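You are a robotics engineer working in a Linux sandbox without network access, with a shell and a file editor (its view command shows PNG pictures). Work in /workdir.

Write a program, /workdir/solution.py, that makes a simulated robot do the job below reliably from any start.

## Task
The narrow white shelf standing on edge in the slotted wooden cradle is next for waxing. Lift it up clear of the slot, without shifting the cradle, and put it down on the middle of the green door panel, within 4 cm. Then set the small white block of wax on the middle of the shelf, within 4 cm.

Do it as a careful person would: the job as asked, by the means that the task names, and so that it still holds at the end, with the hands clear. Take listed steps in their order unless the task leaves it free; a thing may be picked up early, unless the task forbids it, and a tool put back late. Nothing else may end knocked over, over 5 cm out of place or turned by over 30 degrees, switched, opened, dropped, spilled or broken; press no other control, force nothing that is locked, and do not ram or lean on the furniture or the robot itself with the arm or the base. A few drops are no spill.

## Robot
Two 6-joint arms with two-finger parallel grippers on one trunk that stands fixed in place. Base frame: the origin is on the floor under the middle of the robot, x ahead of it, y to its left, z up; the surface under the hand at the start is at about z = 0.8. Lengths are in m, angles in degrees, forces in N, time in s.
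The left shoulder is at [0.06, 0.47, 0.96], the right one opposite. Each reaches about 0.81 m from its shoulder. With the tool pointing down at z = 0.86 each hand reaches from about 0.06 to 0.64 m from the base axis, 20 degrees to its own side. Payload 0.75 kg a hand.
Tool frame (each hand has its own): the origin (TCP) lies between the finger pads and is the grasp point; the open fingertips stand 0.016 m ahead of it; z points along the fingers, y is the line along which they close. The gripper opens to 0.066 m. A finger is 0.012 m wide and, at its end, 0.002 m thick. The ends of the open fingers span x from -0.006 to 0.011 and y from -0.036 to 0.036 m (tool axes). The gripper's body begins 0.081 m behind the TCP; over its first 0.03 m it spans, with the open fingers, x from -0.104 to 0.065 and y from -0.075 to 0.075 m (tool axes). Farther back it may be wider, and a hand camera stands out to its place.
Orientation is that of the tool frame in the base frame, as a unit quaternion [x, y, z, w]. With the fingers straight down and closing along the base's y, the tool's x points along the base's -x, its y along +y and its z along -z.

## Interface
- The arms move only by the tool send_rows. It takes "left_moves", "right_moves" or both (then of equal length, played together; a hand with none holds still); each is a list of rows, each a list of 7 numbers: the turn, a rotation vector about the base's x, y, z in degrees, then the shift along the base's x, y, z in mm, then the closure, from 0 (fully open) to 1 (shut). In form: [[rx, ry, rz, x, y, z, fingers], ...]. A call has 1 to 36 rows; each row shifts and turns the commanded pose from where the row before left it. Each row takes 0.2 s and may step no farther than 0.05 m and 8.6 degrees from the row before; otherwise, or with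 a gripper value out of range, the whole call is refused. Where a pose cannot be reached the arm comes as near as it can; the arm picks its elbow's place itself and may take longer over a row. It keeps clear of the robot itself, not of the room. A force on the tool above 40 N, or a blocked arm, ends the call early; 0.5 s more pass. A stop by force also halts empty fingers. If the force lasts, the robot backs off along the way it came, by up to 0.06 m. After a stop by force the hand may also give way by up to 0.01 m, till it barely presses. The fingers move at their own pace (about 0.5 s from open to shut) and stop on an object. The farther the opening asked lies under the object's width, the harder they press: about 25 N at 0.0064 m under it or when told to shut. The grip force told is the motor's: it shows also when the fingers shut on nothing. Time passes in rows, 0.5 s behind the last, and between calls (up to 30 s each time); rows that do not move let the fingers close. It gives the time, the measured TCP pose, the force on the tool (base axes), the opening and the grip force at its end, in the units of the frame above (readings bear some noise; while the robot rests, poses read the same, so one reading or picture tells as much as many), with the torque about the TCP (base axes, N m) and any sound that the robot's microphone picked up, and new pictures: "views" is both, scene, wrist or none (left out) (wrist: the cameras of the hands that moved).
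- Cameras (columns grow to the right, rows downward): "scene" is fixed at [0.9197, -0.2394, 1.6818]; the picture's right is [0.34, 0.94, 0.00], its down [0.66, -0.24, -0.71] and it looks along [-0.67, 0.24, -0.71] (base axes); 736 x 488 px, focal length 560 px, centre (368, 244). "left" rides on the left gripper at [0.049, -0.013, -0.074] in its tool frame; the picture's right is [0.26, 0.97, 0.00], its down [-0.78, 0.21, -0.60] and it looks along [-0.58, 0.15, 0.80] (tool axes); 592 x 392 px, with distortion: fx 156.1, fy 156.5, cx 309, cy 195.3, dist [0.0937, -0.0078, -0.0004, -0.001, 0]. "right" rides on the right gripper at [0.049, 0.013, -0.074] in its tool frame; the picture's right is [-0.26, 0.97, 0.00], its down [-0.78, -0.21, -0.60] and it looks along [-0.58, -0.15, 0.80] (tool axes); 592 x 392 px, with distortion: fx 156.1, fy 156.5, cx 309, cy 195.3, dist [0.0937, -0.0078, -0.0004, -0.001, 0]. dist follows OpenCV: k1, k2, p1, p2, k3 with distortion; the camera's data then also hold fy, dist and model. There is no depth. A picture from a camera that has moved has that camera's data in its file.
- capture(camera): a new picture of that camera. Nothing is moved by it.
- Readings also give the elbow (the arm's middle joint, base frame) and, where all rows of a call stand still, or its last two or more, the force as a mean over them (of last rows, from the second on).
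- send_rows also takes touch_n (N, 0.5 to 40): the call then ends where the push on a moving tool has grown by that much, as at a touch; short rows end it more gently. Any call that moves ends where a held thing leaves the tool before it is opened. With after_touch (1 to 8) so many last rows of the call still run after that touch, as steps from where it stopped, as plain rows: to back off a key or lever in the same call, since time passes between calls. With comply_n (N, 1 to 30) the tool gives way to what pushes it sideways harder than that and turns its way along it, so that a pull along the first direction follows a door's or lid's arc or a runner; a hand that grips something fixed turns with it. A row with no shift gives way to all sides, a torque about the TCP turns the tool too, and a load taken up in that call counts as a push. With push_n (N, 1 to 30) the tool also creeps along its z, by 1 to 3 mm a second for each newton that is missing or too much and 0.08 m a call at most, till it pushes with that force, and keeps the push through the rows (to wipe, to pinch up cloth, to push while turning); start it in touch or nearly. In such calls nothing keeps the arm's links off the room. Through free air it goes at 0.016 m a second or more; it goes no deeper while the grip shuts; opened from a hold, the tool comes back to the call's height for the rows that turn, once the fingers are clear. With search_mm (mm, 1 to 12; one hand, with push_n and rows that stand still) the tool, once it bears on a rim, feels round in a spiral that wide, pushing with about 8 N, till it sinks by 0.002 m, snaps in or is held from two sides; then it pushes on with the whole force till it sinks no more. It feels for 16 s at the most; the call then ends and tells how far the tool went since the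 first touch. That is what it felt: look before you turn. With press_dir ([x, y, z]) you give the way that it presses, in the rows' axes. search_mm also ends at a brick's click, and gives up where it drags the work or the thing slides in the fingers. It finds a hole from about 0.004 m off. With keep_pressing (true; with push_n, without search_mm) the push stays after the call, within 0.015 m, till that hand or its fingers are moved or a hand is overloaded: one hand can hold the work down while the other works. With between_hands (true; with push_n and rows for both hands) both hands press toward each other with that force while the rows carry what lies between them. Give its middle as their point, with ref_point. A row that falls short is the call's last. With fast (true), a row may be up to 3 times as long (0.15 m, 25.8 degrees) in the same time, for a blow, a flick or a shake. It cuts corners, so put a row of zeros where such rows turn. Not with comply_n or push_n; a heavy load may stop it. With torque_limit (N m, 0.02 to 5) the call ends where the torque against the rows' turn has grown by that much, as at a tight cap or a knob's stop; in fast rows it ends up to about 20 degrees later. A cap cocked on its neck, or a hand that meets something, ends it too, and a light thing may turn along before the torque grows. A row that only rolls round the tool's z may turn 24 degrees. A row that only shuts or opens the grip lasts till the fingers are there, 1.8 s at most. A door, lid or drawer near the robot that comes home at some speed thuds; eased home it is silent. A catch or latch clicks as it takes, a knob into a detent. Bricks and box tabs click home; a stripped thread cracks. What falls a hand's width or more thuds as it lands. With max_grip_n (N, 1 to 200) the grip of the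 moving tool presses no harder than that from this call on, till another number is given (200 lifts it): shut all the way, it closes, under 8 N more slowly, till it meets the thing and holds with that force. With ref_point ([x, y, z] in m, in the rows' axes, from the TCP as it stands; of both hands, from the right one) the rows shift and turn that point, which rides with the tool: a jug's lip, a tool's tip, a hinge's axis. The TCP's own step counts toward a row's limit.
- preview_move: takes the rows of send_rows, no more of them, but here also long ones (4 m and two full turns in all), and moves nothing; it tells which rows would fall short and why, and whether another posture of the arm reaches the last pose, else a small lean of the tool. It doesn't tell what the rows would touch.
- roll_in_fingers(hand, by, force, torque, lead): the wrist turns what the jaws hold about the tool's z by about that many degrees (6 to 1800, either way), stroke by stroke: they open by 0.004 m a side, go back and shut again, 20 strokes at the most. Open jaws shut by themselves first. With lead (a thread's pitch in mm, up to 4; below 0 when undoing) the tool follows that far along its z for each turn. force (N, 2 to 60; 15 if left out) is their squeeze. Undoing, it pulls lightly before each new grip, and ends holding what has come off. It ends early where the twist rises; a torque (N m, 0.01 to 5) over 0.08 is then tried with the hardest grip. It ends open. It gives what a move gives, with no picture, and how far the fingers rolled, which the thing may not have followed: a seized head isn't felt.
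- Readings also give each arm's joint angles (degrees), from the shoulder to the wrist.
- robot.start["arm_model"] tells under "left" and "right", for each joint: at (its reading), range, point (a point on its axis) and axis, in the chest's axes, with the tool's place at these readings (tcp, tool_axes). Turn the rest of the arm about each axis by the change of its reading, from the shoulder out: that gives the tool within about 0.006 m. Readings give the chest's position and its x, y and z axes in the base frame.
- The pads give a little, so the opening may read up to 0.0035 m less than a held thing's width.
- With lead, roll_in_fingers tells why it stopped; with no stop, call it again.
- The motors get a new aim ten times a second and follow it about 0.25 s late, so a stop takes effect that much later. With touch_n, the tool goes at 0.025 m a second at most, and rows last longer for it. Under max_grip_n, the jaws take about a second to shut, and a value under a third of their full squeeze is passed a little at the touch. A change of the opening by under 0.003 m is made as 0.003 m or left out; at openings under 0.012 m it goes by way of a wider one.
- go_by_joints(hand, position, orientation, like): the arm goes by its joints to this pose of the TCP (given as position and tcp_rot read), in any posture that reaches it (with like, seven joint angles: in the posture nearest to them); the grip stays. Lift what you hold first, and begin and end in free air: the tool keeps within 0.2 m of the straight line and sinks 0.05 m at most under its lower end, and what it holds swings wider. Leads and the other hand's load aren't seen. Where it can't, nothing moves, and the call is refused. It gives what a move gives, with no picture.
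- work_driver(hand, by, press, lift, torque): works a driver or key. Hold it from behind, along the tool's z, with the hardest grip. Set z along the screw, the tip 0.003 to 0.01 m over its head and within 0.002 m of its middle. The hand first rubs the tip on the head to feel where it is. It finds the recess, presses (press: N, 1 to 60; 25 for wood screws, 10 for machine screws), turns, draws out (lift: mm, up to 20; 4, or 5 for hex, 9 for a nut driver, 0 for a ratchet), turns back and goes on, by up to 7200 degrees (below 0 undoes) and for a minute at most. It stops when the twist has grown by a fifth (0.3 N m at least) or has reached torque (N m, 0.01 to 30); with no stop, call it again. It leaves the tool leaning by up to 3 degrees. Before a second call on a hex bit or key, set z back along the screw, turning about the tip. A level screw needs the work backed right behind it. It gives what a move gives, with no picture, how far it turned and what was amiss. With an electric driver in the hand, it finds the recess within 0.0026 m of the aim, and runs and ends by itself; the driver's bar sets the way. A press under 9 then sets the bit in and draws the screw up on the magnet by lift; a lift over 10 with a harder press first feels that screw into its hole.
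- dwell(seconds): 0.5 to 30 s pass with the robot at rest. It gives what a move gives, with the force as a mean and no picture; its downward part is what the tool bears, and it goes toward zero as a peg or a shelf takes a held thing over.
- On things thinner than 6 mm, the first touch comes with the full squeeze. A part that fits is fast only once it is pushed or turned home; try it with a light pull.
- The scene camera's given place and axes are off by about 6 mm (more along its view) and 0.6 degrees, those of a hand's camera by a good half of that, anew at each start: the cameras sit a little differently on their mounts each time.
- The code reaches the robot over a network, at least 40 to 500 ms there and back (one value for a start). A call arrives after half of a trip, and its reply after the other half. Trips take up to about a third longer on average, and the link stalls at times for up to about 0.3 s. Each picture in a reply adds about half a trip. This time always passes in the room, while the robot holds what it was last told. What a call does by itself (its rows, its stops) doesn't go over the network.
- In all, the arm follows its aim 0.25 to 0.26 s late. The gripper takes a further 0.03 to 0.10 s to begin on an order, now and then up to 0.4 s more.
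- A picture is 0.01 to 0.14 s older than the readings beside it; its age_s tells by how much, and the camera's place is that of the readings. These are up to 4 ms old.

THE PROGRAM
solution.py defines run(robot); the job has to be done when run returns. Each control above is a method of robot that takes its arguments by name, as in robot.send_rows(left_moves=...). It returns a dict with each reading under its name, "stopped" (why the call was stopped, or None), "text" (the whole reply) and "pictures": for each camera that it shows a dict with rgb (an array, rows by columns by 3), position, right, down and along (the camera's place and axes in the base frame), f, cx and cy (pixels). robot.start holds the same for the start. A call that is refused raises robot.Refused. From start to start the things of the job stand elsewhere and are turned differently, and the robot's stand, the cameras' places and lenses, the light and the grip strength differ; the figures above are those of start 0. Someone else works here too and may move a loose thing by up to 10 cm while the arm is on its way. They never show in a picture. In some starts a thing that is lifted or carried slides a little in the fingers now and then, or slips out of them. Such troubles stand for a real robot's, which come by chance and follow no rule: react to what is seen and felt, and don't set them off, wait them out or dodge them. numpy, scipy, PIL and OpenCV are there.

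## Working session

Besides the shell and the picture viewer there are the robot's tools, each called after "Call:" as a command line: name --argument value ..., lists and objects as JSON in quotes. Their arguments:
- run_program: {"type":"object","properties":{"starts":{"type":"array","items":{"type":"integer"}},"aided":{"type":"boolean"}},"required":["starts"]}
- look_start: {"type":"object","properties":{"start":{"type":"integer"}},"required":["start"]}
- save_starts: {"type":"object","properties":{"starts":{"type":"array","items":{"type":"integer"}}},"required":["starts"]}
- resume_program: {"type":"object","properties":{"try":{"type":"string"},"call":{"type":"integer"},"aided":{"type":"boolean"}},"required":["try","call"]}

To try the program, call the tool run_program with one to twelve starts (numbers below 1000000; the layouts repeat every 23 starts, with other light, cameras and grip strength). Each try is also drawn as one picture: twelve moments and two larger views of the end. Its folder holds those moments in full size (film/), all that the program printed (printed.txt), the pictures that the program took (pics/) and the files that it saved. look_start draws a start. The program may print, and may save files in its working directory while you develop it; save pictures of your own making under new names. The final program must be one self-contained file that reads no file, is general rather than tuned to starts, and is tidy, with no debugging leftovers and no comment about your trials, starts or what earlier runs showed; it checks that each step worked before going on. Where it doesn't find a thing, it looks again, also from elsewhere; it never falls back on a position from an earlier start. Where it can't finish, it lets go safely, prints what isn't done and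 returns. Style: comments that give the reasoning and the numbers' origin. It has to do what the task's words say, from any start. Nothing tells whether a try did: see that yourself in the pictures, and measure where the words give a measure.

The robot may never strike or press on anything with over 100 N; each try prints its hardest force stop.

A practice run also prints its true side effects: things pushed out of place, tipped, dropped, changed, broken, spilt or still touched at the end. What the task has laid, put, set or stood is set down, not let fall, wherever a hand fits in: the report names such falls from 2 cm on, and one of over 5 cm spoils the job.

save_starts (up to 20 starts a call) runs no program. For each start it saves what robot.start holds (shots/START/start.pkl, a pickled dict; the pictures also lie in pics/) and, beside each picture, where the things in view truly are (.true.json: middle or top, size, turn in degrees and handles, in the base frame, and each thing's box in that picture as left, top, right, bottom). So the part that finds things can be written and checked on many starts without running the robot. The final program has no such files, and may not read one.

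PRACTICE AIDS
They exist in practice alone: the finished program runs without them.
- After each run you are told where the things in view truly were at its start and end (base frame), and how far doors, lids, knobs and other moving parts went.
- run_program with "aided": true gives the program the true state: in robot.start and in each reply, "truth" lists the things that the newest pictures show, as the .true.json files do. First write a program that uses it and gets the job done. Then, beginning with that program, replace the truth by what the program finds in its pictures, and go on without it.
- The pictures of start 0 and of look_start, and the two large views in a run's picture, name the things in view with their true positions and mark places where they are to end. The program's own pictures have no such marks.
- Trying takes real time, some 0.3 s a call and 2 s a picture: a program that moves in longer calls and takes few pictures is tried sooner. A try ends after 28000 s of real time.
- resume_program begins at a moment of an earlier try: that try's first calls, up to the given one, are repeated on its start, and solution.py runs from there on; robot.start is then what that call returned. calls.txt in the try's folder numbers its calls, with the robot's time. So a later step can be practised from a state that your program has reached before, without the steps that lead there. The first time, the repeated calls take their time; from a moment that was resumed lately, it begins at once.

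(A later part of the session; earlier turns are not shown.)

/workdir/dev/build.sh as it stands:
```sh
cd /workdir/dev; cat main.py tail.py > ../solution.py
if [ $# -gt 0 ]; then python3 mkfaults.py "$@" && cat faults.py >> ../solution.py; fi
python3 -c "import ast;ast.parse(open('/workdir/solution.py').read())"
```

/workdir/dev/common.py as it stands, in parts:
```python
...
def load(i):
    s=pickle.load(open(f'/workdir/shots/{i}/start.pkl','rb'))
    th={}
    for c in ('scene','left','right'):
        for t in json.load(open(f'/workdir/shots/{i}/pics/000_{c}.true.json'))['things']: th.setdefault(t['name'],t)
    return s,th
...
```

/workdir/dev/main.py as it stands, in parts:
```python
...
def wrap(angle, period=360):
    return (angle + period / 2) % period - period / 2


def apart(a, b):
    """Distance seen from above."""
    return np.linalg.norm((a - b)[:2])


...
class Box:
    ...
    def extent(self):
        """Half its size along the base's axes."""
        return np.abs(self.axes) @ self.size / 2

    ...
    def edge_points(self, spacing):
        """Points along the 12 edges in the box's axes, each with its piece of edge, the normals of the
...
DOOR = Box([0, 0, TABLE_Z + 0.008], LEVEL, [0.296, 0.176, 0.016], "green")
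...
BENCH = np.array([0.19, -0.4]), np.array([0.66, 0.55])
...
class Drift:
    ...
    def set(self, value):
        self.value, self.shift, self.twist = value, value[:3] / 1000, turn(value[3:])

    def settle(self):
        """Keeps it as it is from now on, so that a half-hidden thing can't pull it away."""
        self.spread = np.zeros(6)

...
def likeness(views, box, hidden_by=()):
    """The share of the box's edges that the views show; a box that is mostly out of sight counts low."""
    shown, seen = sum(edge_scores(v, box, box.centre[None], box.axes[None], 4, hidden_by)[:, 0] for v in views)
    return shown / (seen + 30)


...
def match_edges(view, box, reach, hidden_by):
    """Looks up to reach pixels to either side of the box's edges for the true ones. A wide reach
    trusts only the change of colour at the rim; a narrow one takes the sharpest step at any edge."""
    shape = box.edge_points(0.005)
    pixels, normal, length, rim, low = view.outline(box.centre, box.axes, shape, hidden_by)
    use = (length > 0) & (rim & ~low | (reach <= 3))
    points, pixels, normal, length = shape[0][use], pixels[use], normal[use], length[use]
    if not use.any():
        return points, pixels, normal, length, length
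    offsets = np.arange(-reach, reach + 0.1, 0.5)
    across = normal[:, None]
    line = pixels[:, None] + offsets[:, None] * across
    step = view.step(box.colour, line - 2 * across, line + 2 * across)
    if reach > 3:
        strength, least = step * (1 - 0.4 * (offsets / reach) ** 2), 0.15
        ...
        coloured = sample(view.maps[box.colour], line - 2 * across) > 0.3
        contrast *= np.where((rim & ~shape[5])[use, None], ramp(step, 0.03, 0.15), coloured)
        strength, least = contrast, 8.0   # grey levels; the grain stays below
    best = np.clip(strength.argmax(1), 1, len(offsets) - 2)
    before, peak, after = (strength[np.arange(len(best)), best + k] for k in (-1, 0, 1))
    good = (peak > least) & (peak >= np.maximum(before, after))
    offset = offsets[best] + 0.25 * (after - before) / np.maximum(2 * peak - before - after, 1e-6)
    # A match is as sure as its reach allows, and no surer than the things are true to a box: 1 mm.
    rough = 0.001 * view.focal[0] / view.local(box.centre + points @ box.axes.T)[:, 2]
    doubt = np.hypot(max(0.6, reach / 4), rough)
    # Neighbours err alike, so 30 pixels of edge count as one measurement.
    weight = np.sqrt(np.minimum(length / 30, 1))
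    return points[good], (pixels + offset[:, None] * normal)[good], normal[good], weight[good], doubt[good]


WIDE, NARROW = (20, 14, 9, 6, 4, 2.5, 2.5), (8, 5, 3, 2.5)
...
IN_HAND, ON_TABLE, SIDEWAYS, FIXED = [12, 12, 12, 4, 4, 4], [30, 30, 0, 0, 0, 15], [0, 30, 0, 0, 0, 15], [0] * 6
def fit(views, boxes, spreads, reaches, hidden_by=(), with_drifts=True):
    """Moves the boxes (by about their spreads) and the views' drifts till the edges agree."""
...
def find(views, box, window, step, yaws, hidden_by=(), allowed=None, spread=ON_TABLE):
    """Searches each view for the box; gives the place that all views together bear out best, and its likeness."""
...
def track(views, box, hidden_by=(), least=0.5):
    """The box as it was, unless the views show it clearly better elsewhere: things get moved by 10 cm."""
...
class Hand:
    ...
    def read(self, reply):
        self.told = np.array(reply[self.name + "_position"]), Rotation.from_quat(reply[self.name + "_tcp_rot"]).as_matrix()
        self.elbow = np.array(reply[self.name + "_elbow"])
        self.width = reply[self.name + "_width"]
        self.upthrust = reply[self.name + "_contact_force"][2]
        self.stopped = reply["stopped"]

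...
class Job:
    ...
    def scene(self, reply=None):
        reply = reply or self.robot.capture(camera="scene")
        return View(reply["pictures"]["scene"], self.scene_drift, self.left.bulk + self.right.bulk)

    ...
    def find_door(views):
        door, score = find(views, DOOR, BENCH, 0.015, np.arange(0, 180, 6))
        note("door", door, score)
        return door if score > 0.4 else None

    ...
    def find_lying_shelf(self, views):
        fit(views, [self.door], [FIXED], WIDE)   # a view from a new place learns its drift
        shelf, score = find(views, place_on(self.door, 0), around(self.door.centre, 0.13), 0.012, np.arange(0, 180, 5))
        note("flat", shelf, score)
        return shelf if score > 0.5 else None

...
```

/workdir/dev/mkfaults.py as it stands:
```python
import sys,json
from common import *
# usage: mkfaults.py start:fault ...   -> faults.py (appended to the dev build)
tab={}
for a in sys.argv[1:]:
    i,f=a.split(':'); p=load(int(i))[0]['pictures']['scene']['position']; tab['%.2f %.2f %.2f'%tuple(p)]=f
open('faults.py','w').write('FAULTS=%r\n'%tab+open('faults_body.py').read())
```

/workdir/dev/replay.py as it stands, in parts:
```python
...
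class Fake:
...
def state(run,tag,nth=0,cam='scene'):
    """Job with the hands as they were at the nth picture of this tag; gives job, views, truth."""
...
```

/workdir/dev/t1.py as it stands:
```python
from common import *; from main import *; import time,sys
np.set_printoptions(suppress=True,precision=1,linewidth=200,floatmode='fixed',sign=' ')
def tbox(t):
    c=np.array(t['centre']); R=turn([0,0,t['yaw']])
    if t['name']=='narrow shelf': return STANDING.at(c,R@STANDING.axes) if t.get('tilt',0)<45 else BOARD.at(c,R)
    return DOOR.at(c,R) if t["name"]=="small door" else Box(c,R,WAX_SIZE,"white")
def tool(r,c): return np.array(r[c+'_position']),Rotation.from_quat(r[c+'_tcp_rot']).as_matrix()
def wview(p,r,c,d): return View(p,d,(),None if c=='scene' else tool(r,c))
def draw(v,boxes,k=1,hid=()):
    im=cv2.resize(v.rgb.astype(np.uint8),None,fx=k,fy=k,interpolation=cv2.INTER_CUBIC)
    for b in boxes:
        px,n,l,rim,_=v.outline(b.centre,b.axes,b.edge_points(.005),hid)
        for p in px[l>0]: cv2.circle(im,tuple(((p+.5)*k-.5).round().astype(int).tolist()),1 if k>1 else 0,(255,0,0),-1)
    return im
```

```bash
cd /workdir/dev; cp main.py main_pre.py; python3 - <<'E'
s=open('main.py').read()
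def rep(a,b):
    global s
    assert s.count(a)==1,(s.count(a),a)
    s=s.replace(a,b)
rep('''    shape = box.edge_points(0.005)
''','''    shape = box.edge_points(0.005)
    if reach > 3 and box.extent[2] < 0.01:
        shape[0][:, 2] = box.size[2] / 2   # a lying board's shaded sides lose its colour, so its rim is the top's
''')
open('main.py','w').write(s)
E
cat > t26.py <<'E'
import sys,importlib
if len(sys.argv)>1: sys.modules['main']=importlib.import_module(sys.argv[1])
from replay import *
import glob,os,main
from multiprocessing import Pool
def job(run):
    J,V,th=state(run,'watch',0)
    r=Fake(run); J0=Job(r); J0.scene_drift=J.scene_drift; v0=J0.scene(r.start); door=track(V[:1],J0.find_door([v0])); T=tbox(th['small door'])
    d,=fit(V[1:],[door],[ON_TABLE],WIDE)
    J.scene_drift.set(np.r_[(d.centre-door.centre)*1000,0,0,0]); d,=fit(V,[d],[ON_TABLE],NARROW[2:]*2)
    o=f'{run:12} door {(d.centre-T.centre)[:2]*1000} {likeness(V[:1],d):.2f} {likeness(V[1:],d):.2f}'; res=[apart(d.centre,T.centre)*1000,likeness(V[:1],d),likeness(V[1:],d)]
    for v in V: v.drift.settle()
    for n in range(1,4):
        J2,V2,th=state(run,'watch',n)
        if J2 is None: return o,res+[np.nan]*2
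        if th['narrow shelf'].get('tilt',0)>80: break
    for a,b in zip(V2,V): a.drift=b.drift
    J2.door=d; s=J2.find_lying_shelf(V2); S=tbox(th['narrow shelf']); T=tbox(th['small door'])
    if s is None: return o+' none',res+[np.nan]*2
    e=((s.centre-d.centre)-(S.centre-T.centre))[:2]*1000
    return o+f' shelf rel err {e} {likeness(V2,s):.2f}',res+[np.linalg.norm(e),likeness(V2,s)]
if __name__=='__main__':
    runs=[os.path.basename(r) for r in sorted(glob.glob('/workdir/runs/00[89]*')+glob.glob('/workdir/runs/01[01]*'))]
    with Pool(2) as P: R=P.map(job,runs)
    print('\n'.join(r[0] for r in R)); print((np.nanmean([r[1] for r in R],0)*[1,100,100,1,100]))
E
python3 t26.py main_pre > /tmp/a.txt; python3 t26.py > /tmp/b.txt; paste /tmp/a.txt <(cut -c13- /tmp/b.txt); tail -1 /tmp/b.txt
```

```text
008_start21  door [ 0.7  4.2] 0.89 0.90 shelf rel err [-1.6 -0.3] 0.91	
008_start3   door [  9.3  13.1] 0.93 0.58 shelf rel err [ 0.6  2.2] 0.71	
009_start0   door [ 6.5  2.3] 0.91 0.90 shelf rel err [-1.0 -0.0] 0.89	
009_start10  door [ 4.1  2.4] 0.88 0.93 shelf rel err [-0.3 -0.2] 0.88	
009_start12  door [  8.6  18.5] 0.92 0.63 shelf rel err [ 0.5  1.3] 0.74	
009_start14  door [ 2.9 -0.8] 0.91 0.92 shelf rel err [-0.8  0.5] 0.90	
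009_start15  door [ 2.0 -4.3] 0.88 0.92 shelf rel err [-0.6  0.5] 0.84	
009_start18  door [-2.7  5.0] 0.91 0.85 shelf rel err [-0.5  0.1] 0.68	
009_start22  door [ 5.7  4.9] 0.94 0.90 shelf rel err [-0.3 -0.4] 0.85	
009_start4   door [ 2.2  1.6] 0.83 0.93 shelf rel err [-0.4 -0.6] 0.84	
009_start5   door [ 1.5  2.5] 0.93 0.93 shelf rel err [-2.0  0.8] 0.83	
009_start6   door [-1.9  3.5] 0.74 0.92 shelf rel err [-2.4 -0.5] 0.86	
009_start7   door [ 0.2  0.5] 0.87 0.91 shelf rel err [-0.7  0.3] 0.88	
009_start9   door [ 7.0  2.5] 0.94 0.89 shelf rel err [-0.0  0.1] 0.91	
010_start1   door [ 1.6 -6.5] 0.93 0.93 shelf rel err [-0.6 -0.5] 0.84	
010_start11  door [-7.7 -4.2] 0.85 0.92 shelf rel err [-0.8  0.5] 0.89	
010_start16  door [ 3.7 -1.4] 0.95 0.92 shelf rel err [-3.0  0.1] 0.92	
010_start17  door [ 9.6  4.7] 0.89 0.88 shelf rel err [ 0.6 -0.6] 0.82	
010_start19  door [-0.7 -0.1] 0.89 0.89 shelf rel err [-1.3 -0.1] 0.84	
010_start2   door [ 1.2 -6.8] 0.74 0.93 shelf rel err [-2.8  2.0] 0.82	
010_start20  door [-0.3 -1.4] 0.91 0.91 shelf rel err [-0.7 -0.4] 0.82	
010_start23  door [ 2.6  2.7] 0.79 0.91 shelf rel err [-0.6  1.2] 0.83	
010_start24  door [ 0.7 -5.0] 0.88 0.93	
010_start25  door [ 4.0  1.3] 0.94 0.93 shelf rel err [-0.1  0.2] 0.84	
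010_start6   door [-2.8  3.5] 0.74 0.92 shelf rel err [-1.4 -0.5] 0.87	
010_start8   door [ 5.8  1.0] 0.85 0.91 shelf rel err [-0.5  0.5] 0.86	
011_start1   door [ 0.7 -6.3] 0.93 0.93 shelf rel err [-0.1 -0.3] 0.84	
011_start17  door [ 9.5  4.7] 0.89 0.88 shelf rel err [-1.4  0.8] 0.83	
011_start20  door [-0.2 -1.4] 0.91 0.91 shelf rel err [-0.1 -0.2] 0.79	
011_start26  door [  7.0  12.0] 0.64 0.67 shelf rel err [ 0.7 -6.4] 0.67	
011_start27  door [-3.3  1.4] 0.85 0.91 shelf rel err [ 0.1 -0.3] 0.87	
011_start28  door [ 2.6 -3.1] 0.96 0.93 shelf rel err [-0.1  0.5] 0.81	
011_start29  door [ 4.2  0.4] 0.95 0.92 shelf rel err [-0.9 -0.6] 0.93	
011_start30  door [-3.2  4.8] 0.92 0.90 shelf rel err [-2.0  0.2] 0.88	
011_start31  door [-0.4  0.9] 0.85 0.91 shelf rel err [ 0.3 -0.8] 0.83	
011_start32  door [-4.1 -3.3] 0.90 0.75 shelf rel err [-0.0  0.0] 0.80	
011_start33  door [ 4.8  1.7] 0.87 0.93 shelf rel err [-1.5 -0.6] 0.87	
011_start9   door [ 7.2  2.6] 0.94 0.88 shelf rel err [-0.4  0.6] 0.91	
[  5.8  88.0  88.5   1.2  84.0]	multiprocessing.pool.RemoteTraceback: 
"""
Traceback (most recent call last):
  File "/workdir/dev/t26.py", line 8, in job
    r=Fake(run); J0=Job(r); J0.scene_drift=J.scene_drift; v0=J0.scene(r.start); door=track(V[:1],J0.find_door([v0])); T=tbox(th['small door'])
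                                                                                     ~~~~~^^^^^^^^^^^^^^^^^^^^^^^^^^
  File "/workdir/dev/main.py", line 426, in track
    needed = max(1.25 * likeness(views, box, hidden_by), least)
                        ~~~~~~~~^^^^^^^^^^^^^^^^^^^^^^^
  File "/workdir/dev/main.py", line 292, in likeness
    shown, seen = sum(edge_scores(v, box, box.centre[None], box.axes[None], 4, hidden_by)[:, 0] for v in views)
                  ~~~^^^^^^^^^^^^^^^^^^^^^^^^^^^^^^^^^^^^^^^^^^^^^^^^^^^^^^^^^^^^^^^^^^^^^^^^^^^^^^^^^^^^^^^^^^
  File "/workdir/dev/main.py", line 292, in <genexpr>
    shown, seen = sum(edge_scores(v, box, box.centre[None], box.axes[None], 4, hidden_by)[:, 0] for v in views)
                                          ^^^^^^^^^^
AttributeError: 'NoneType' object has no attribute 'centre'
"""

The above exception was the direct cause of the following exception:

Traceback (most recent call last):
  File "/workdir/dev/t26.py", line 24, in <module>
    with Pool(2) as P: R=P.map(job,runs)
                         ~~~~~^^^^^^^^^^
AttributeError: 'NoneType' object has no attribute 'centre'
```

```bash
cd /workdir/dev; cat > t27.py <<'E'
import sys,importlib
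if len(sys.argv)>1: sys.modules['main']=importlib.import_module(sys.argv[1])
from t1 import *
from multiprocessing import Pool
class R: pass
def job(i):
    s,th=load(i); r=R(); r.start=s; J=Job(r); v=J.scene(s); T=tbox(th['small door'])
    f,sc=find([v],DOOR,BENCH,.015,np.arange(0,180,6))
    return f'{i:2} {(f.centre-T.centre)[:2]*1000} {wrap(f.yaw-T.yaw,180):5.1f} sc {sc:.2f}'
if __name__=='__main__':
    with Pool(2) as P: print('\n'.join(P.map(job,range(40))))
E
python3 t27.py main_pre > /tmp/a.txt; python3 t27.py > /tmp/b.txt; paste /tmp/a.txt /tmp/b.txt
```

```text
 0 [-7.3 -2.8]  -0.5 sc 0.93	 0 [-6.2 -2.8]  -0.4 sc 0.91
 1 [ -4.5 -19.0]  -0.1 sc 0.83	 1 [ -4.5 -12.5]  -0.1 sc 0.84
 2 [ 3.2 -9.7]   0.2 sc 0.71	 2 [ 3.1 -1.4]   0.3 sc 0.83
 3 [13.1 -4.6]  -0.1 sc 0.93	 3 [13.1 -4.6]  -0.1 sc 0.93
 4 [ 15.1  19.6]   0.9 sc 0.83	 4 [-0.6 19.4]   1.0 sc 0.38
 5 [ 7.6 -8.8]  -0.4 sc 0.82	 5 [ 7.8 -8.6]  -0.4 sc 0.82
 6 [-4.9 15.7]   0.3 sc 0.70	 6 [-5.0 15.7]   0.3 sc 0.70
 7 [-1.6 -7.2]  -0.2 sc 0.87	 7 [-1.5 -7.3]  -0.2 sc 0.87
 8 [ 12.8  11.1]  -0.2 sc 0.83	 8 [ 12.8  11.1]  -0.2 sc 0.83
 9 [ 7.3 -8.8]   0.6 sc 0.94	 9 [ 7.7 -8.8]   0.5 sc 0.93
10 [  0.0  19.8]  -0.2 sc 0.81	10 [  0.1  17.9]  -0.1 sc 0.91
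11 [-4.3 -5.6]   0.2 sc 0.84	11 [-4.3 -5.6]   0.2 sc 0.84
12 [ 6.3 -1.1]  -0.4 sc 0.89	12 [ 6.3 -1.1]  -0.4 sc 0.89
13 [-16.0  14.6]   0.8 sc 0.80	13 [-16.0  14.7]   0.8 sc 0.80
14 [-0.2  4.9]  -0.2 sc 0.68	14 [-0.3 -0.0]  -0.2 sc 0.83
15 [-7.8 -9.7]  -0.5 sc 0.86	15 [-6.4 -9.3]  -0.0 sc 0.79
16 [  4.0  10.2]   0.1 sc 0.93	16 [  4.0  10.2]   0.1 sc 0.93
17 [ 11.4  11.7]  -0.6 sc 0.89	17 [ 11.4  11.6]  -0.6 sc 0.89
18 [  3.9  10.3]   0.5 sc 0.84	18 [  4.3  10.2]   0.7 sc 0.86
19 [  1.5  15.9]  -0.4 sc 0.88	19 [  1.5  15.9]  -0.4 sc 0.88
20 [ 9.9 -9.3]  -0.2 sc 0.89	20 [ 9.9 -9.3]  -0.2 sc 0.90
21 [-5.1 -1.9]  -0.6 sc 0.88	21 [-5.1 -1.8]  -0.6 sc 0.88
22 [  0.6  11.0]  -0.6 sc 0.93	22 [  0.7  11.0]  -0.6 sc 0.93
23 [-6.5 20.3]  -0.3 sc 0.80	23 [-6.5 20.3]  -0.3 sc 0.80
24 [-4.2  0.9]   0.3 sc 0.94	24 [-3.4  1.1]  -0.2 sc 0.94
25 [ 6.3  2.4]   0.1 sc 0.96	25 [ 6.5  2.4]   0.1 sc 0.96
26 [ 14.2   2.8]   0.2 sc 0.61	26 [ 6.8  3.4]   0.2 sc 0.74
27 [-9.4 -7.8]  -0.6 sc 0.85	27 [-9.4 -7.8]  -0.6 sc 0.85
28 [ 5.3 -5.5]   0.2 sc 0.93	28 [ 5.3 -5.3]   0.2 sc 0.93
29 [ 18.9 -11.3]   0.6 sc 0.91	29 [ 18.8 -11.4]   0.6 sc 0.90
30 [-7.6 12.8]   0.4 sc 0.94	30 [-7.6 12.4]   0.3 sc 0.93
31 [-6.4  9.4]  -0.2 sc 0.76	31 [-6.2  9.4]  -0.2 sc 0.76
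32 [ 2.1 -0.3]  -0.4 sc 0.88	32 [ 2.1 -0.3]  -0.4 sc 0.88
33 [ 8.1  1.6]  -0.0 sc 0.86	33 [ 8.1  1.6]  -0.0 sc 0.86
34 [ 8.0  3.1]  -0.2 sc 0.81	34 [ 7.9  3.1]  -0.2 sc 0.81
35 [ 4.2 -9.3]  -0.1 sc 0.90	35 [ 4.2 -9.3]  -0.1 sc 0.90
36 [-3.6  0.6]   0.4 sc 0.89	36 [-3.6  0.6]   0.4 sc 0.89
37 [-6.6  2.7]  -0.3 sc 0.90	37 [-6.5  2.2]  -0.2 sc 0.90
38 [ 4.7  2.0]  -0.6 sc 0.88	38 [ 4.7  2.0]  -0.6 sc 0.88
39 [ 2.4  3.0]  -0.1 sc 0.90	39 [ 2.4  3.0]  -0.1 sc 0.90
```

```bash
cd /workdir/dev; cp main_pre.py main.py; python3 - <<'E'
s=open('main.py').read()
def rep(a,b):
    global s
    assert s.count(a)==1,(s.count(a),a)
    s=s.replace(a,b)
rep('''    shape = box.edge_points(0.005)
''','''    shape = box.edge_points(0.005)
    # The shaded sides of a lying board may or may not show its colour, so that changes anywhere on them.
    vague = (shape[4][:, 2] <= 0) & (reach > 3) & (box.extent[2] < 0.01)
    shape[0][vague, 2] = 0
''')
rep('''    rough = 0.001 * view.focal[0]''','''    rough = np.where(vague[use], box.size[2], 0.001) * view.focal[0]''')
open('main.py','w').write(s)
E
python3 t27.py > /tmp/b.txt; paste /tmp/a.txt /tmp/b.txt | awk '{a=$0; if (substr($0,1,200)!="") print}' ; python3 t26.py
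```

```text
 0 [-7.3 -2.8]  -0.5 sc 0.93	 0 [-6.9 -2.8]  -0.6 sc 0.92
 1 [ -4.5 -19.0]  -0.1 sc 0.83	 1 [ -4.5 -19.0]  -0.1 sc 0.83
 2 [ 3.2 -9.7]   0.2 sc 0.71	 2 [ 3.2 -0.9]   0.4 sc 0.83
 3 [13.1 -4.6]  -0.1 sc 0.93	 3 [13.1 -4.6]  -0.1 sc 0.93
 4 [ 15.1  19.6]   0.9 sc 0.83	 4 [ 15.0  19.6]   0.9 sc 0.83
 5 [ 7.6 -8.8]  -0.4 sc 0.82	 5 [ 7.6 -8.8]  -0.4 sc 0.82
 6 [-4.9 15.7]   0.3 sc 0.70	 6 [-4.9 15.7]   0.3 sc 0.70
 7 [-1.6 -7.2]  -0.2 sc 0.87	 7 [-1.6 -7.2]  -0.2 sc 0.87
 8 [ 12.8  11.1]  -0.2 sc 0.83	 8 [ 12.8  11.1]  -0.2 sc 0.83
 9 [ 7.3 -8.8]   0.6 sc 0.94	 9 [ 6.8 -8.7]   0.5 sc 0.95
10 [  0.0  19.8]  -0.2 sc 0.81	10 [  0.1  19.8]  -0.2 sc 0.81
11 [-4.3 -5.6]   0.2 sc 0.84	11 [-4.3 -5.6]   0.2 sc 0.84
12 [ 6.3 -1.1]  -0.4 sc 0.89	12 [ 6.3 -1.1]  -0.4 sc 0.89
13 [-16.0  14.6]   0.8 sc 0.80	13 [-16.0  14.7]   0.7 sc 0.80
14 [-0.2  4.9]  -0.2 sc 0.68	14 [-0.2  4.9]  -0.2 sc 0.68
15 [-7.8 -9.7]  -0.5 sc 0.86	15 [ -7.4 -10.5]  -0.3 sc 0.84
16 [  4.0  10.2]   0.1 sc 0.93	16 [  4.0  10.2]   0.1 sc 0.93
17 [ 11.4  11.7]  -0.6 sc 0.89	17 [ 11.4  11.6]  -0.6 sc 0.89
18 [  3.9  10.3]   0.5 sc 0.84	18 [  4.0  10.2]   0.6 sc 0.84
19 [  1.5  15.9]  -0.4 sc 0.88	19 [  1.5  15.9]  -0.4 sc 0.88
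20 [ 9.9 -9.3]  -0.2 sc 0.89	20 [ 9.9 -9.3]  -0.2 sc 0.90
21 [-5.1 -1.9]  -0.6 sc 0.88	21 [-5.1 -1.8]  -0.6 sc 0.88
22 [  0.6  11.0]  -0.6 sc 0.93	22 [  0.6  11.0]  -0.6 sc 0.93
23 [-6.5 20.3]  -0.3 sc 0.80	23 [-6.5 20.2]  -0.3 sc 0.80
24 [-4.2  0.9]   0.3 sc 0.94	24 [-4.2  0.9]   0.2 sc 0.94
25 [ 6.3  2.4]   0.1 sc 0.96	25 [ 6.3  2.4]   0.1 sc 0.96
26 [ 14.2   2.8]   0.2 sc 0.61	26 [ 6.8  3.3]   0.2 sc 0.74
27 [-9.4 -7.8]  -0.6 sc 0.85	27 [-9.4 -7.8]  -0.6 sc 0.85
28 [ 5.3 -5.5]   0.2 sc 0.93	28 [ 5.4 -5.6]   0.2 sc 0.92
29 [ 18.9 -11.3]   0.6 sc 0.91	29 [ 18.9 -11.2]   0.6 sc 0.91
30 [-7.6 12.8]   0.4 sc 0.94	30 [-7.6 12.4]   0.3 sc 0.93
31 [-6.4  9.4]  -0.2 sc 0.76	31 [-6.3  9.5]  -0.2 sc 0.75
32 [ 2.1 -0.3]  -0.4 sc 0.88	32 [ 2.1 -0.3]  -0.4 sc 0.88
33 [ 8.1  1.6]  -0.0 sc 0.86	33 [ 8.1  1.6]  -0.0 sc 0.86
34 [ 8.0  3.1]  -0.2 sc 0.81	34 [ 7.9  3.1]  -0.2 sc 0.81
35 [ 4.2 -9.3]  -0.1 sc 0.90	35 [ 4.2 -9.3]  -0.1 sc 0.90
36 [-3.6  0.6]   0.4 sc 0.89	36 [-3.6  0.6]   0.4 sc 0.90
37 [-6.6  2.7]  -0.3 sc 0.90	37 [-6.6  2.6]  -0.3 sc 0.90
38 [ 4.7  2.0]  -0.6 sc 0.88	38 [ 4.7  2.0]  -0.6 sc 0.88
39 [ 2.4  3.0]  -0.1 sc 0.90	39 [ 2.4  3.0]  -0.1 sc 0.90
008_start21  door [ 0.7  4.2] 0.89 0.90 shelf rel err [-1.6 -0.2] 0.91
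008_start3   door [ 5.4 -3.5] 0.93 0.77 shelf rel err [ 0.6  1.9] 0.87
009_start0   door [ 6.6  2.3] 0.91 0.90 shelf rel err [-1.0  0.0] 0.89
009_start10  door [ 4.1  2.4] 0.88 0.93 shelf rel err [-0.3 -0.1] 0.88
009_start12  door [-0.8  3.2] 0.92 0.85 shelf rel err [ 0.7  2.0] 0.90
009_start14  door [ 2.8 -0.8] 0.91 0.93 shelf rel err [-0.8  0.5] 0.90
009_start15  door [ 2.0 -4.3] 0.88 0.92 shelf rel err [-0.6  0.5] 0.84
009_start18  door [-4.9 -1.1] 0.91 0.91 shelf rel err [-1.4 -0.1] 0.77
009_start22  door [ 5.6  4.8] 0.94 0.90 shelf rel err [-0.3 -0.4] 0.85
009_start4   door [ 2.1  1.5] 0.83 0.93 shelf rel err [-0.4 -0.6] 0.84
009_start5   door [ 1.4  2.5] 0.93 0.93 shelf rel err [-2.4  0.9] 0.85
009_start6   door [-2.0  3.5] 0.74 0.92 shelf rel err [-2.4 -0.5] 0.86
009_start7   door [ 0.2  0.5] 0.87 0.91 shelf rel err [-0.7  0.3] 0.88
009_start9   door [ 6.9  2.5] 0.94 0.89 shelf rel err [-0.0  0.1] 0.91
010_start1   door [ 1.5 -6.7] 0.93 0.93 shelf rel err [-0.6 -0.5] 0.83
010_start11  door [-7.7 -4.2] 0.85 0.92 shelf rel err [-0.7  0.5] 0.89
010_start16  door [ 3.7 -1.4] 0.95 0.92 shelf rel err [-3.2  0.1] 0.92
010_start17  door [ 9.4  4.7] 0.89 0.88 shelf rel err [-3.0  0.2] 0.69
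010_start19  door [-0.8 -0.1] 0.89 0.89 shelf rel err [-1.4 -0.1] 0.85
010_start2   door [ 1.6  0.9] 0.81 0.94 shelf rel err [-1.6  0.5] 0.89
010_start20  door [-0.3 -1.3] 0.91 0.91 shelf rel err [-0.7 -0.4] 0.82
010_start23  door [ 2.6  2.7] 0.79 0.91 shelf rel err [-0.6  1.2] 0.83
010_start24  door [ 0.8 -5.0] 0.88 0.93
010_start25  door [ 4.1  1.3] 0.94 0.93 shelf rel err [-0.7  0.4] 0.86
010_start6   door [-2.7  3.5] 0.74 0.92 shelf rel err [-1.5 -0.4] 0.87
010_start8   door [ 7.2  7.6] 0.85 0.76 shelf rel err [-0.4  0.6] 0.78
011_start1   door [ 0.6 -6.8] 0.93 0.93 shelf rel err [-0.1 -0.4] 0.82
011_start17  door [ 9.4  4.6] 0.89 0.88 shelf rel err [-2.6  0.6] 0.86
011_start20  door [-0.1 -1.3] 0.91 0.91 shelf rel err [-0.2 -0.1] 0.79
011_start26  door [-1.5 -2.5] 0.76 0.82 shelf rel err [-0.1 -4.8] 0.59
011_start27  door [-3.4  1.4] 0.85 0.91 shelf rel err [ 0.1 -0.3] 0.87
011_start28  door [ 2.6 -3.1] 0.96 0.93 shelf rel err [-1.0  0.9] 0.83
011_start29  door [ 4.3  0.4] 0.95 0.92 shelf rel err [-0.9 -0.6] 0.93
011_start30  door [-3.1  4.9] 0.92 0.90 shelf rel err [-2.1  0.3] 0.87
011_start31  door [-0.4  0.9] 0.85 0.91 shelf rel err [ 0.2 -0.8] 0.84
011_start32  door [-4.0 -3.3] 0.90 0.75 shelf rel err [-0.0  0.2] 0.81
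011_start33  door [ 4.8  1.7] 0.87 0.93 shelf rel err [-1.5 -0.6] 0.87
011_start9   door [ 7.2  2.5] 0.94 0.88 shelf rel err [-0.4  0.6] 0.91
[  4.8  88.5  89.8   1.3  84.8]
```

```bash
cd /workdir; sh dev/build.sh; grep -c FAULTS solution.py
```

```text
0
```

Call:
run_program --starts '[40,41,42,43,44,45,46,47,48,49,50,51]' --aided true

```text
start 40: the program ran to its end; ended at 143 s after 65 calls; force stops 0; side effects: none; picture: runs/012_start40/film.png
truly, at the start (base frame, m): narrow shelf middle [0.48, 0.199, 0.878], turned -90.0 degrees; small door middle [0.345, -0.151, 0.808], turned -90.0 degrees; wax block middle [0.283, 0.108, 0.812], turned -85.0 degrees; edging cradle middle [0.48, 0.199, 0.83], turned -90.0 degrees; pot of worktop oil middle [0.65, 0.229, 0.833], turned -90.0 degrees; pencilled batten middle [0.56, -0.231, 0.809], turned 180.0 degrees; paint pot middle [0.68, 0.42, 0.833], turned -90.0 degrees
truly, at the end (base frame, m): narrow shelf middle [0.48, 0.199, 0.878], turned -90.0 degrees; small door middle [0.345, -0.151, 0.808], turned -90.0 degrees; wax block middle [0.283, 0.108, 0.812], turned -85.0 degrees; slice of bread middle [0.34, -0.529, 0.807]; pencilled batten middle [0.56, -0.231, 0.809], turned 180.0 degrees; slice of bread middle [0.349, -0.669, 0.807]; edging cradle middle [0.48, 0.199, 0.83], turned -90.0 degrees
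Stopped: the shelf could not be carried to the door panel.
Not done: laying the shelf on the middle of the door panel.
Not done: setting the wax on the middle of the shelf.

start 41: the program ran to its end; ended at 160 s after 107 calls; force stops 0; side effects: none; picture: runs/012_start41/film.png
truly, at the start (base frame, m): narrow shelf middle [0.48, 0.18, 0.878], turned -90.0 degrees; small door middle [0.345, -0.17, 0.808], turned -90.0 degrees; wax block middle [0.372, 0.184, 0.812], turned -49.0 degrees; edging cradle middle [0.48, 0.18, 0.83], turned -90.0 degrees; pot of worktop oil middle [0.65, 0.21, 0.833], turned -90.0 degrees; pencilled batten middle [0.56, -0.25, 0.809], turned 180.0 degrees; paint pot middle [0.68, 0.37, 0.833], turned -90.0 degrees
truly, at the end (base frame, m): narrow shelf middle [0.34, -0.17, 0.824], turned -90.0 degrees; small door middle [0.345, -0.17, 0.808], turned -90.0 degrees; wax block middle [0.331, -0.162, 0.844], turned -42.0 degrees; slice of bread middle [0.34, -0.579, 0.807]; pencilled batten middle [0.56, -0.25, 0.809], turned 180.0 degrees; slice of bread middle [0.349, -0.719, 0.807]; edging cradle middle [0.478, 0.18, 0.83], turned -90.0 degrees

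start 42: the program ran to its end; ended at 149 s after 107 calls; force stops 0; side effects: none; picture: runs/012_start42/film.png
truly, at the start (base frame, m): narrow shelf middle [0.48, 0.13, 0.878], turned -90.0 degrees; small door middle [0.345, -0.22, 0.808], turned -90.0 degrees; wax block middle [0.353, 0.094, 0.812], turned 71.0 degrees; edging cradle middle [0.48, 0.13, 0.83], turned -90.0 degrees; pot of worktop oil middle [0.65, 0.16, 0.833], turned -90.0 degrees
truly, at the end (base frame, m): narrow shelf middle [0.359, -0.221, 0.824], turned -108.0 degrees; small door middle [0.344, -0.22, 0.808], turned -90.0 degrees; wax block middle [0.363, -0.221, 0.844], turned 39.0 degrees; slice of bread middle [0.34, -0.529, 0.807]; pencilled batten middle [0.56, -0.3, 0.809], turned 180.0 degrees; slice of bread middle [0.349, -0.669, 0.807]; sandwich press plate middle [0.673, -0.7, 0.893], turned to -0.0 degrees (shut 0.0, open 100.0)
truly, parts that move: sandwich press plate turns from 0 (shut) to 100 (open) degrees: -0 at the start, -0 to -0 on the way, -0 at the end

start 43: the program ran to its end; ended at 148 s after 96 calls; force stops 0; side effects: none; picture: runs/012_start43/film.png
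truly, at the start (base frame, m): narrow shelf middle [0.48, 0.155, 0.878], turned -90.0 degrees; small door middle [0.326, -0.129, 0.808], turned 88.0 degrees; wax block middle [0.35, 0.162, 0.812], turned 149.0 degrees; edging cradle middle [0.48, 0.155, 0.83], turned -90.0 degrees; pot of worktop oil middle [0.65, 0.185, 0.833], turned -90.0 degrees; pencilled batten middle [0.56, -0.275, 0.809], turned 180.0 degrees
truly, at the end (base frame, m): narrow shelf middle [0.32, -0.129, 0.824], turned -92.0 degrees; small door middle [0.326, -0.129, 0.808], turned 88.0 degrees; wax block middle [0.332, -0.133, 0.844], turned 26.0 degrees; slice of bread middle [0.34, -0.479, 0.807]; pencilled batten middle [0.56, -0.275, 0.809], turned 180.0 degrees; slice of bread middle [0.349, -0.619, 0.807]

start 44: the program ran to its end; ended at 141 s after 87 calls; force stops 0; side effects: none; picture: runs/012_start44/film.png
truly, at the start (base frame, m): narrow shelf middle [0.48, 0.272, 0.878], turned -90.0 degrees; small door middle [0.297, -0.012, 0.808], turned 92.0 degrees; wax block middle [0.262, 0.186, 0.812], turned -162.0 degrees; slice of bread middle [0.34, -0.479, 0.807]; slice of bread middle [0.35, -0.619, 0.807]; sandwich press plate middle [0.673, -0.65, 0.893], turned to -0.0 degrees (shut 0.0, open 100.0); edging cradle middle [0.48, 0.272, 0.83], turned -90.0 degrees; sandwich press middle [0.696, -0.65, 0.834], turned -90.0 degrees; pencilled batten middle [0.56, -0.158, 0.809], turned -180.0 degrees; side plate middle [0.36, -0.83, 0.81], turned -180.0 degrees; pot of worktop oil middle [0.65, 0.302, 0.833], turned -90.0 degrees
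truly, at the end (base frame, m): narrow shelf middle [0.275, -0.01, 0.824], turned -90.0 degrees; small door middle [0.297, -0.012, 0.808], turned 92.0 degrees; wax block middle [0.27, -0.018, 0.844], turned -158.0 degrees; pencilled batten middle [0.56, -0.158, 0.809], turned -180.0 degrees; slice of bread middle [0.34, -0.479, 0.807]; edging cradle middle [0.479, 0.272, 0.83], turned -90.0 degrees
truly, parts that move: sandwich press plate turns from 0 (shut) to 100 (open) degrees: -0 at the start, -0 to -0 on the way, -0 at the end

start 45: the program ran to its end; ended at 133 s after 94 calls; force stops 0; side effects: none; picture: runs/012_start45/film.png
truly, at the start (base frame, m): narrow shelf middle [0.48, 0.151, 0.878], turned -90.0 degrees; small door middle [0.324, -0.161, 0.808], turned 91.0 degrees; wax block middle [0.255, 0.087, 0.812], turned 46.0 degrees; edging cradle middle [0.48, 0.151, 0.83], turned -90.0 degrees; pot of worktop oil middle [0.65, 0.181, 0.833], turned -90.0 degrees; pencilled batten middle [0.56, -0.279, 0.809], turned 180.0 degrees; paint pot middle [0.68, 0.37, 0.833], turned -90.0 degrees
truly, at the end (base frame, m): narrow shelf middle [0.317, -0.16, 0.824], turned -91.0 degrees; small door middle [0.324, -0.161, 0.808], turned 91.0 degrees; wax block middle [0.329, -0.154, 0.844], turned 51.0 degrees; slice of bread middle [0.34, -0.579, 0.807]; pencilled batten middle [0.56, -0.279, 0.809], turned 180.0 degrees; slice of bread middle [0.349, -0.719, 0.807]

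start 46: the program ran to its end; ended at 162 s after 106 calls; force stops 0; side effects: none; picture: runs/012_start46/film.png
truly, at the start (base frame, m): narrow shelf middle [0.48, 0.311, 0.878], turned -90.0 degrees; small door middle [0.345, -0.039, 0.808], turned -90.0 degrees; wax block middle [0.278, 0.306, 0.812], turned 39.0 degrees; slice of bread middle [0.34, -0.479, 0.807]; slice of bread middle [0.35, -0.619, 0.807]; sandwich press plate middle [0.673, -0.65, 0.893], turned to -0.0 degrees (shut 0.0, open 100.0); edging cradle middle [0.48, 0.311, 0.83], turned -90.0 degrees; sandwich press middle [0.696, -0.65, 0.834], turned -90.0 degrees; side plate middle [0.36, -0.83, 0.81], turned -180.0 degrees
truly, at the end (base frame, m): narrow shelf middle [0.341, -0.033, 0.824], turned -91.0 degrees; small door middle [0.345, -0.039, 0.808], turned -90.0 degrees; wax block middle [0.341, -0.037, 0.844], turned -59.0 degrees; pencilled batten middle [0.56, -0.119, 0.809], turned -180.0 degrees; slice of bread middle [0.34, -0.479, 0.807]; edging cradle middle [0.479, 0.311, 0.83], turned -89.0 degrees
truly, parts that move: sandwich press plate turns from 0 (shut) to 100 (open) degrees: -0 at the start, -0 to -0 on the way, -0 at the end

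start 47: the program ran to its end; ended at 141 s after 98 calls; force stops 0; side effects: none; picture: runs/012_start47/film.png
truly, at the start (base frame, m): narrow shelf middle [0.53, 0.18, 0.878], turned -90.0 degrees; small door middle [0.395, -0.17, 0.808], turned -90.0 degrees; wax block middle [0.366, 0.064, 0.812], turned -94.0 degrees; edging cradle middle [0.53, 0.18, 0.83], turned -90.0 degrees; pencilled batten middle [0.61, -0.25, 0.809], turned -180.0 degrees; pot of worktop oil middle [0.7, 0.21, 0.833], turned -90.0 degrees; slice of bread middle [0.39, -0.479, 0.807]
truly, at the end (base frame, m): narrow shelf middle [0.386, -0.171, 0.824], turned -90.0 degrees; small door middle [0.395, -0.17, 0.808], turned -90.0 degrees; wax block middle [0.384, -0.167, 0.844], turned -131.0 degrees; slice of bread middle [0.39, -0.479, 0.807]; pencilled batten middle [0.61, -0.25, 0.809], turned -180.0 degrees; slice of bread middle [0.4, -0.619, 0.807]; sandwich press plate middle [0.723, -0.65, 0.893], turned to -0.0 degrees (shut 0.0, open 100.0)
truly, parts that move: sandwich press plate turns from 0 (shut) to 100 (open) degrees: -0 at the start, -0 to -0 on the way, -0 at the end

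start 48: the program ran to its end; ended at 224 s after 151 calls; force stops 0; side effects: none; picture: runs/012_start48/film.png
truly, at the start (base frame, m): narrow shelf middle [0.48, 0.143, 0.878], turned -90.0 degrees; small door middle [0.345, -0.207, 0.808], turned -90.0 degrees; wax block middle [0.366, 0.104, 0.812], turned 52.0 degrees; edging cradle middle [0.48, 0.143, 0.83], turned -90.0 degrees; pot of worktop oil middle [0.65, 0.173, 0.833], turned -90.0 degrees; pencilled batten middle [0.56, -0.287, 0.809], turned 180.0 degrees
truly, at the end (base frame, m): narrow shelf middle [0.349, -0.207, 0.824], turned -108.0 degrees; small door middle [0.345, -0.207, 0.808], turned -90.0 degrees; wax block middle [0.355, -0.203, 0.844], turned 39.0 degrees; slice of bread middle [0.34, -0.529, 0.807]; pencilled batten middle [0.56, -0.287, 0.809], turned 180.0 degrees; slice of bread middle [0.349, -0.669, 0.807]; sandwich press plate middle [0.673, -0.7, 0.893], turned to -0.0 degrees (shut 0.0, open 100.0)
truly, parts that move: sandwich press plate turns from 0 (shut) to 100 (open) degrees: -0 at the start, -0 to -0 on the way, -0 at the end

start 49: the program ran to its end; ended at 167 s after 97 calls; force stops 0; side effects: none; picture: runs/012_start49/film.png
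truly, at the start (base frame, m): narrow shelf middle [0.48, 0.217, 0.878], turned -90.0 degrees; small door middle [0.347, -0.052, 0.808], turned 175.0 degrees; wax block middle [0.323, 0.227, 0.812], turned -121.0 degrees; edging cradle middle [0.48, 0.217, 0.83], turned -90.0 degrees; paint pot middle [0.68, 0.42, 0.833], turned -90.0 degrees; pencilled batten middle [0.56, -0.213, 0.809], turned -180.0 degrees; pot of worktop oil middle [0.65, 0.247, 0.833], turned -90.0 degrees
truly, at the end (base frame, m): narrow shelf middle [0.368, -0.042, 0.824], turned -15.0 degrees; small door middle [0.347, -0.052, 0.808], turned 175.0 degrees; wax block middle [0.375, -0.048, 0.844], turned -62.0 degrees; pencilled batten middle [0.56, -0.213, 0.809], turned -180.0 degrees; slice of bread middle [0.34, -0.529, 0.807]; edging cradle middle [0.48, 0.217, 0.83], turned -90.0 degrees

start 50: the program ran to its end; ended at 195 s after 103 calls; force stops 0; side effects: none; picture: runs/012_start50/film.png
truly, at the start (base frame, m): narrow shelf middle [0.478, 0.22, 0.878], turned -90.0 degrees; small door middle [0.343, -0.13, 0.808], turned -90.0 degrees; wax block middle [0.343, 0.192, 0.812], turned 33.0 degrees; edging cradle middle [0.478, 0.22, 0.83], turned -90.0 degrees; pencilled batten middle [0.558, -0.21, 0.809], turned 180.0 degrees
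truly, at the end (base frame, m): narrow shelf middle [0.344, -0.13, 0.824], turned -91.0 degrees; small door middle [0.342, -0.13, 0.808], turned -90.0 degrees; wax block middle [0.342, -0.143, 0.844], turned -68.0 degrees; slice of bread middle [0.39, -0.479, 0.807]; pencilled batten middle [0.558, -0.21, 0.809], turned 180.0 degrees; slice of bread middle [0.399, -0.619, 0.807]; edging cradle middle [0.478, 0.22, 0.83], turned -91.0 degrees

start 51: the program ran to its end; ended at 142 s after 106 calls; force stops 0; side effects: none; picture: runs/012_start51/film.png
truly, at the start (base frame, m): narrow shelf middle [0.48, 0.132, 0.878], turned -90.0 degrees; small door middle [0.345, -0.218, 0.808], turned -90.0 degrees; wax block middle [0.334, 0.085, 0.812], turned -15.0 degrees; edging cradle middle [0.48, 0.132, 0.83], turned -90.0 degrees; pot of worktop oil middle [0.65, 0.162, 0.833], turned -90.0 degrees; pencilled batten middle [0.56, -0.298, 0.809], turned 180.0 degrees
truly, at the end (base frame, m): narrow shelf middle [0.351, -0.219, 0.824], turned -106.0 degrees; small door middle [0.344, -0.218, 0.808], turned -90.0 degrees; wax block middle [0.354, -0.218, 0.844], turned -50.0 degrees; slice of bread middle [0.34, -0.529, 0.807]; pencilled batten middle [0.56, -0.298, 0.809], turned 180.0 degrees; slice of bread middle [0.349, -0.669, 0.807]; sandwich press plate middle [0.673, -0.7, 0.893], turned to -0.0 degrees (shut 0.0, open 100.0)
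truly, parts that move: sandwich press plate turns from 0 (shut) to 100 (open) degrees: -0 at the start, -0 to -0 on the way, -0 at the end
```

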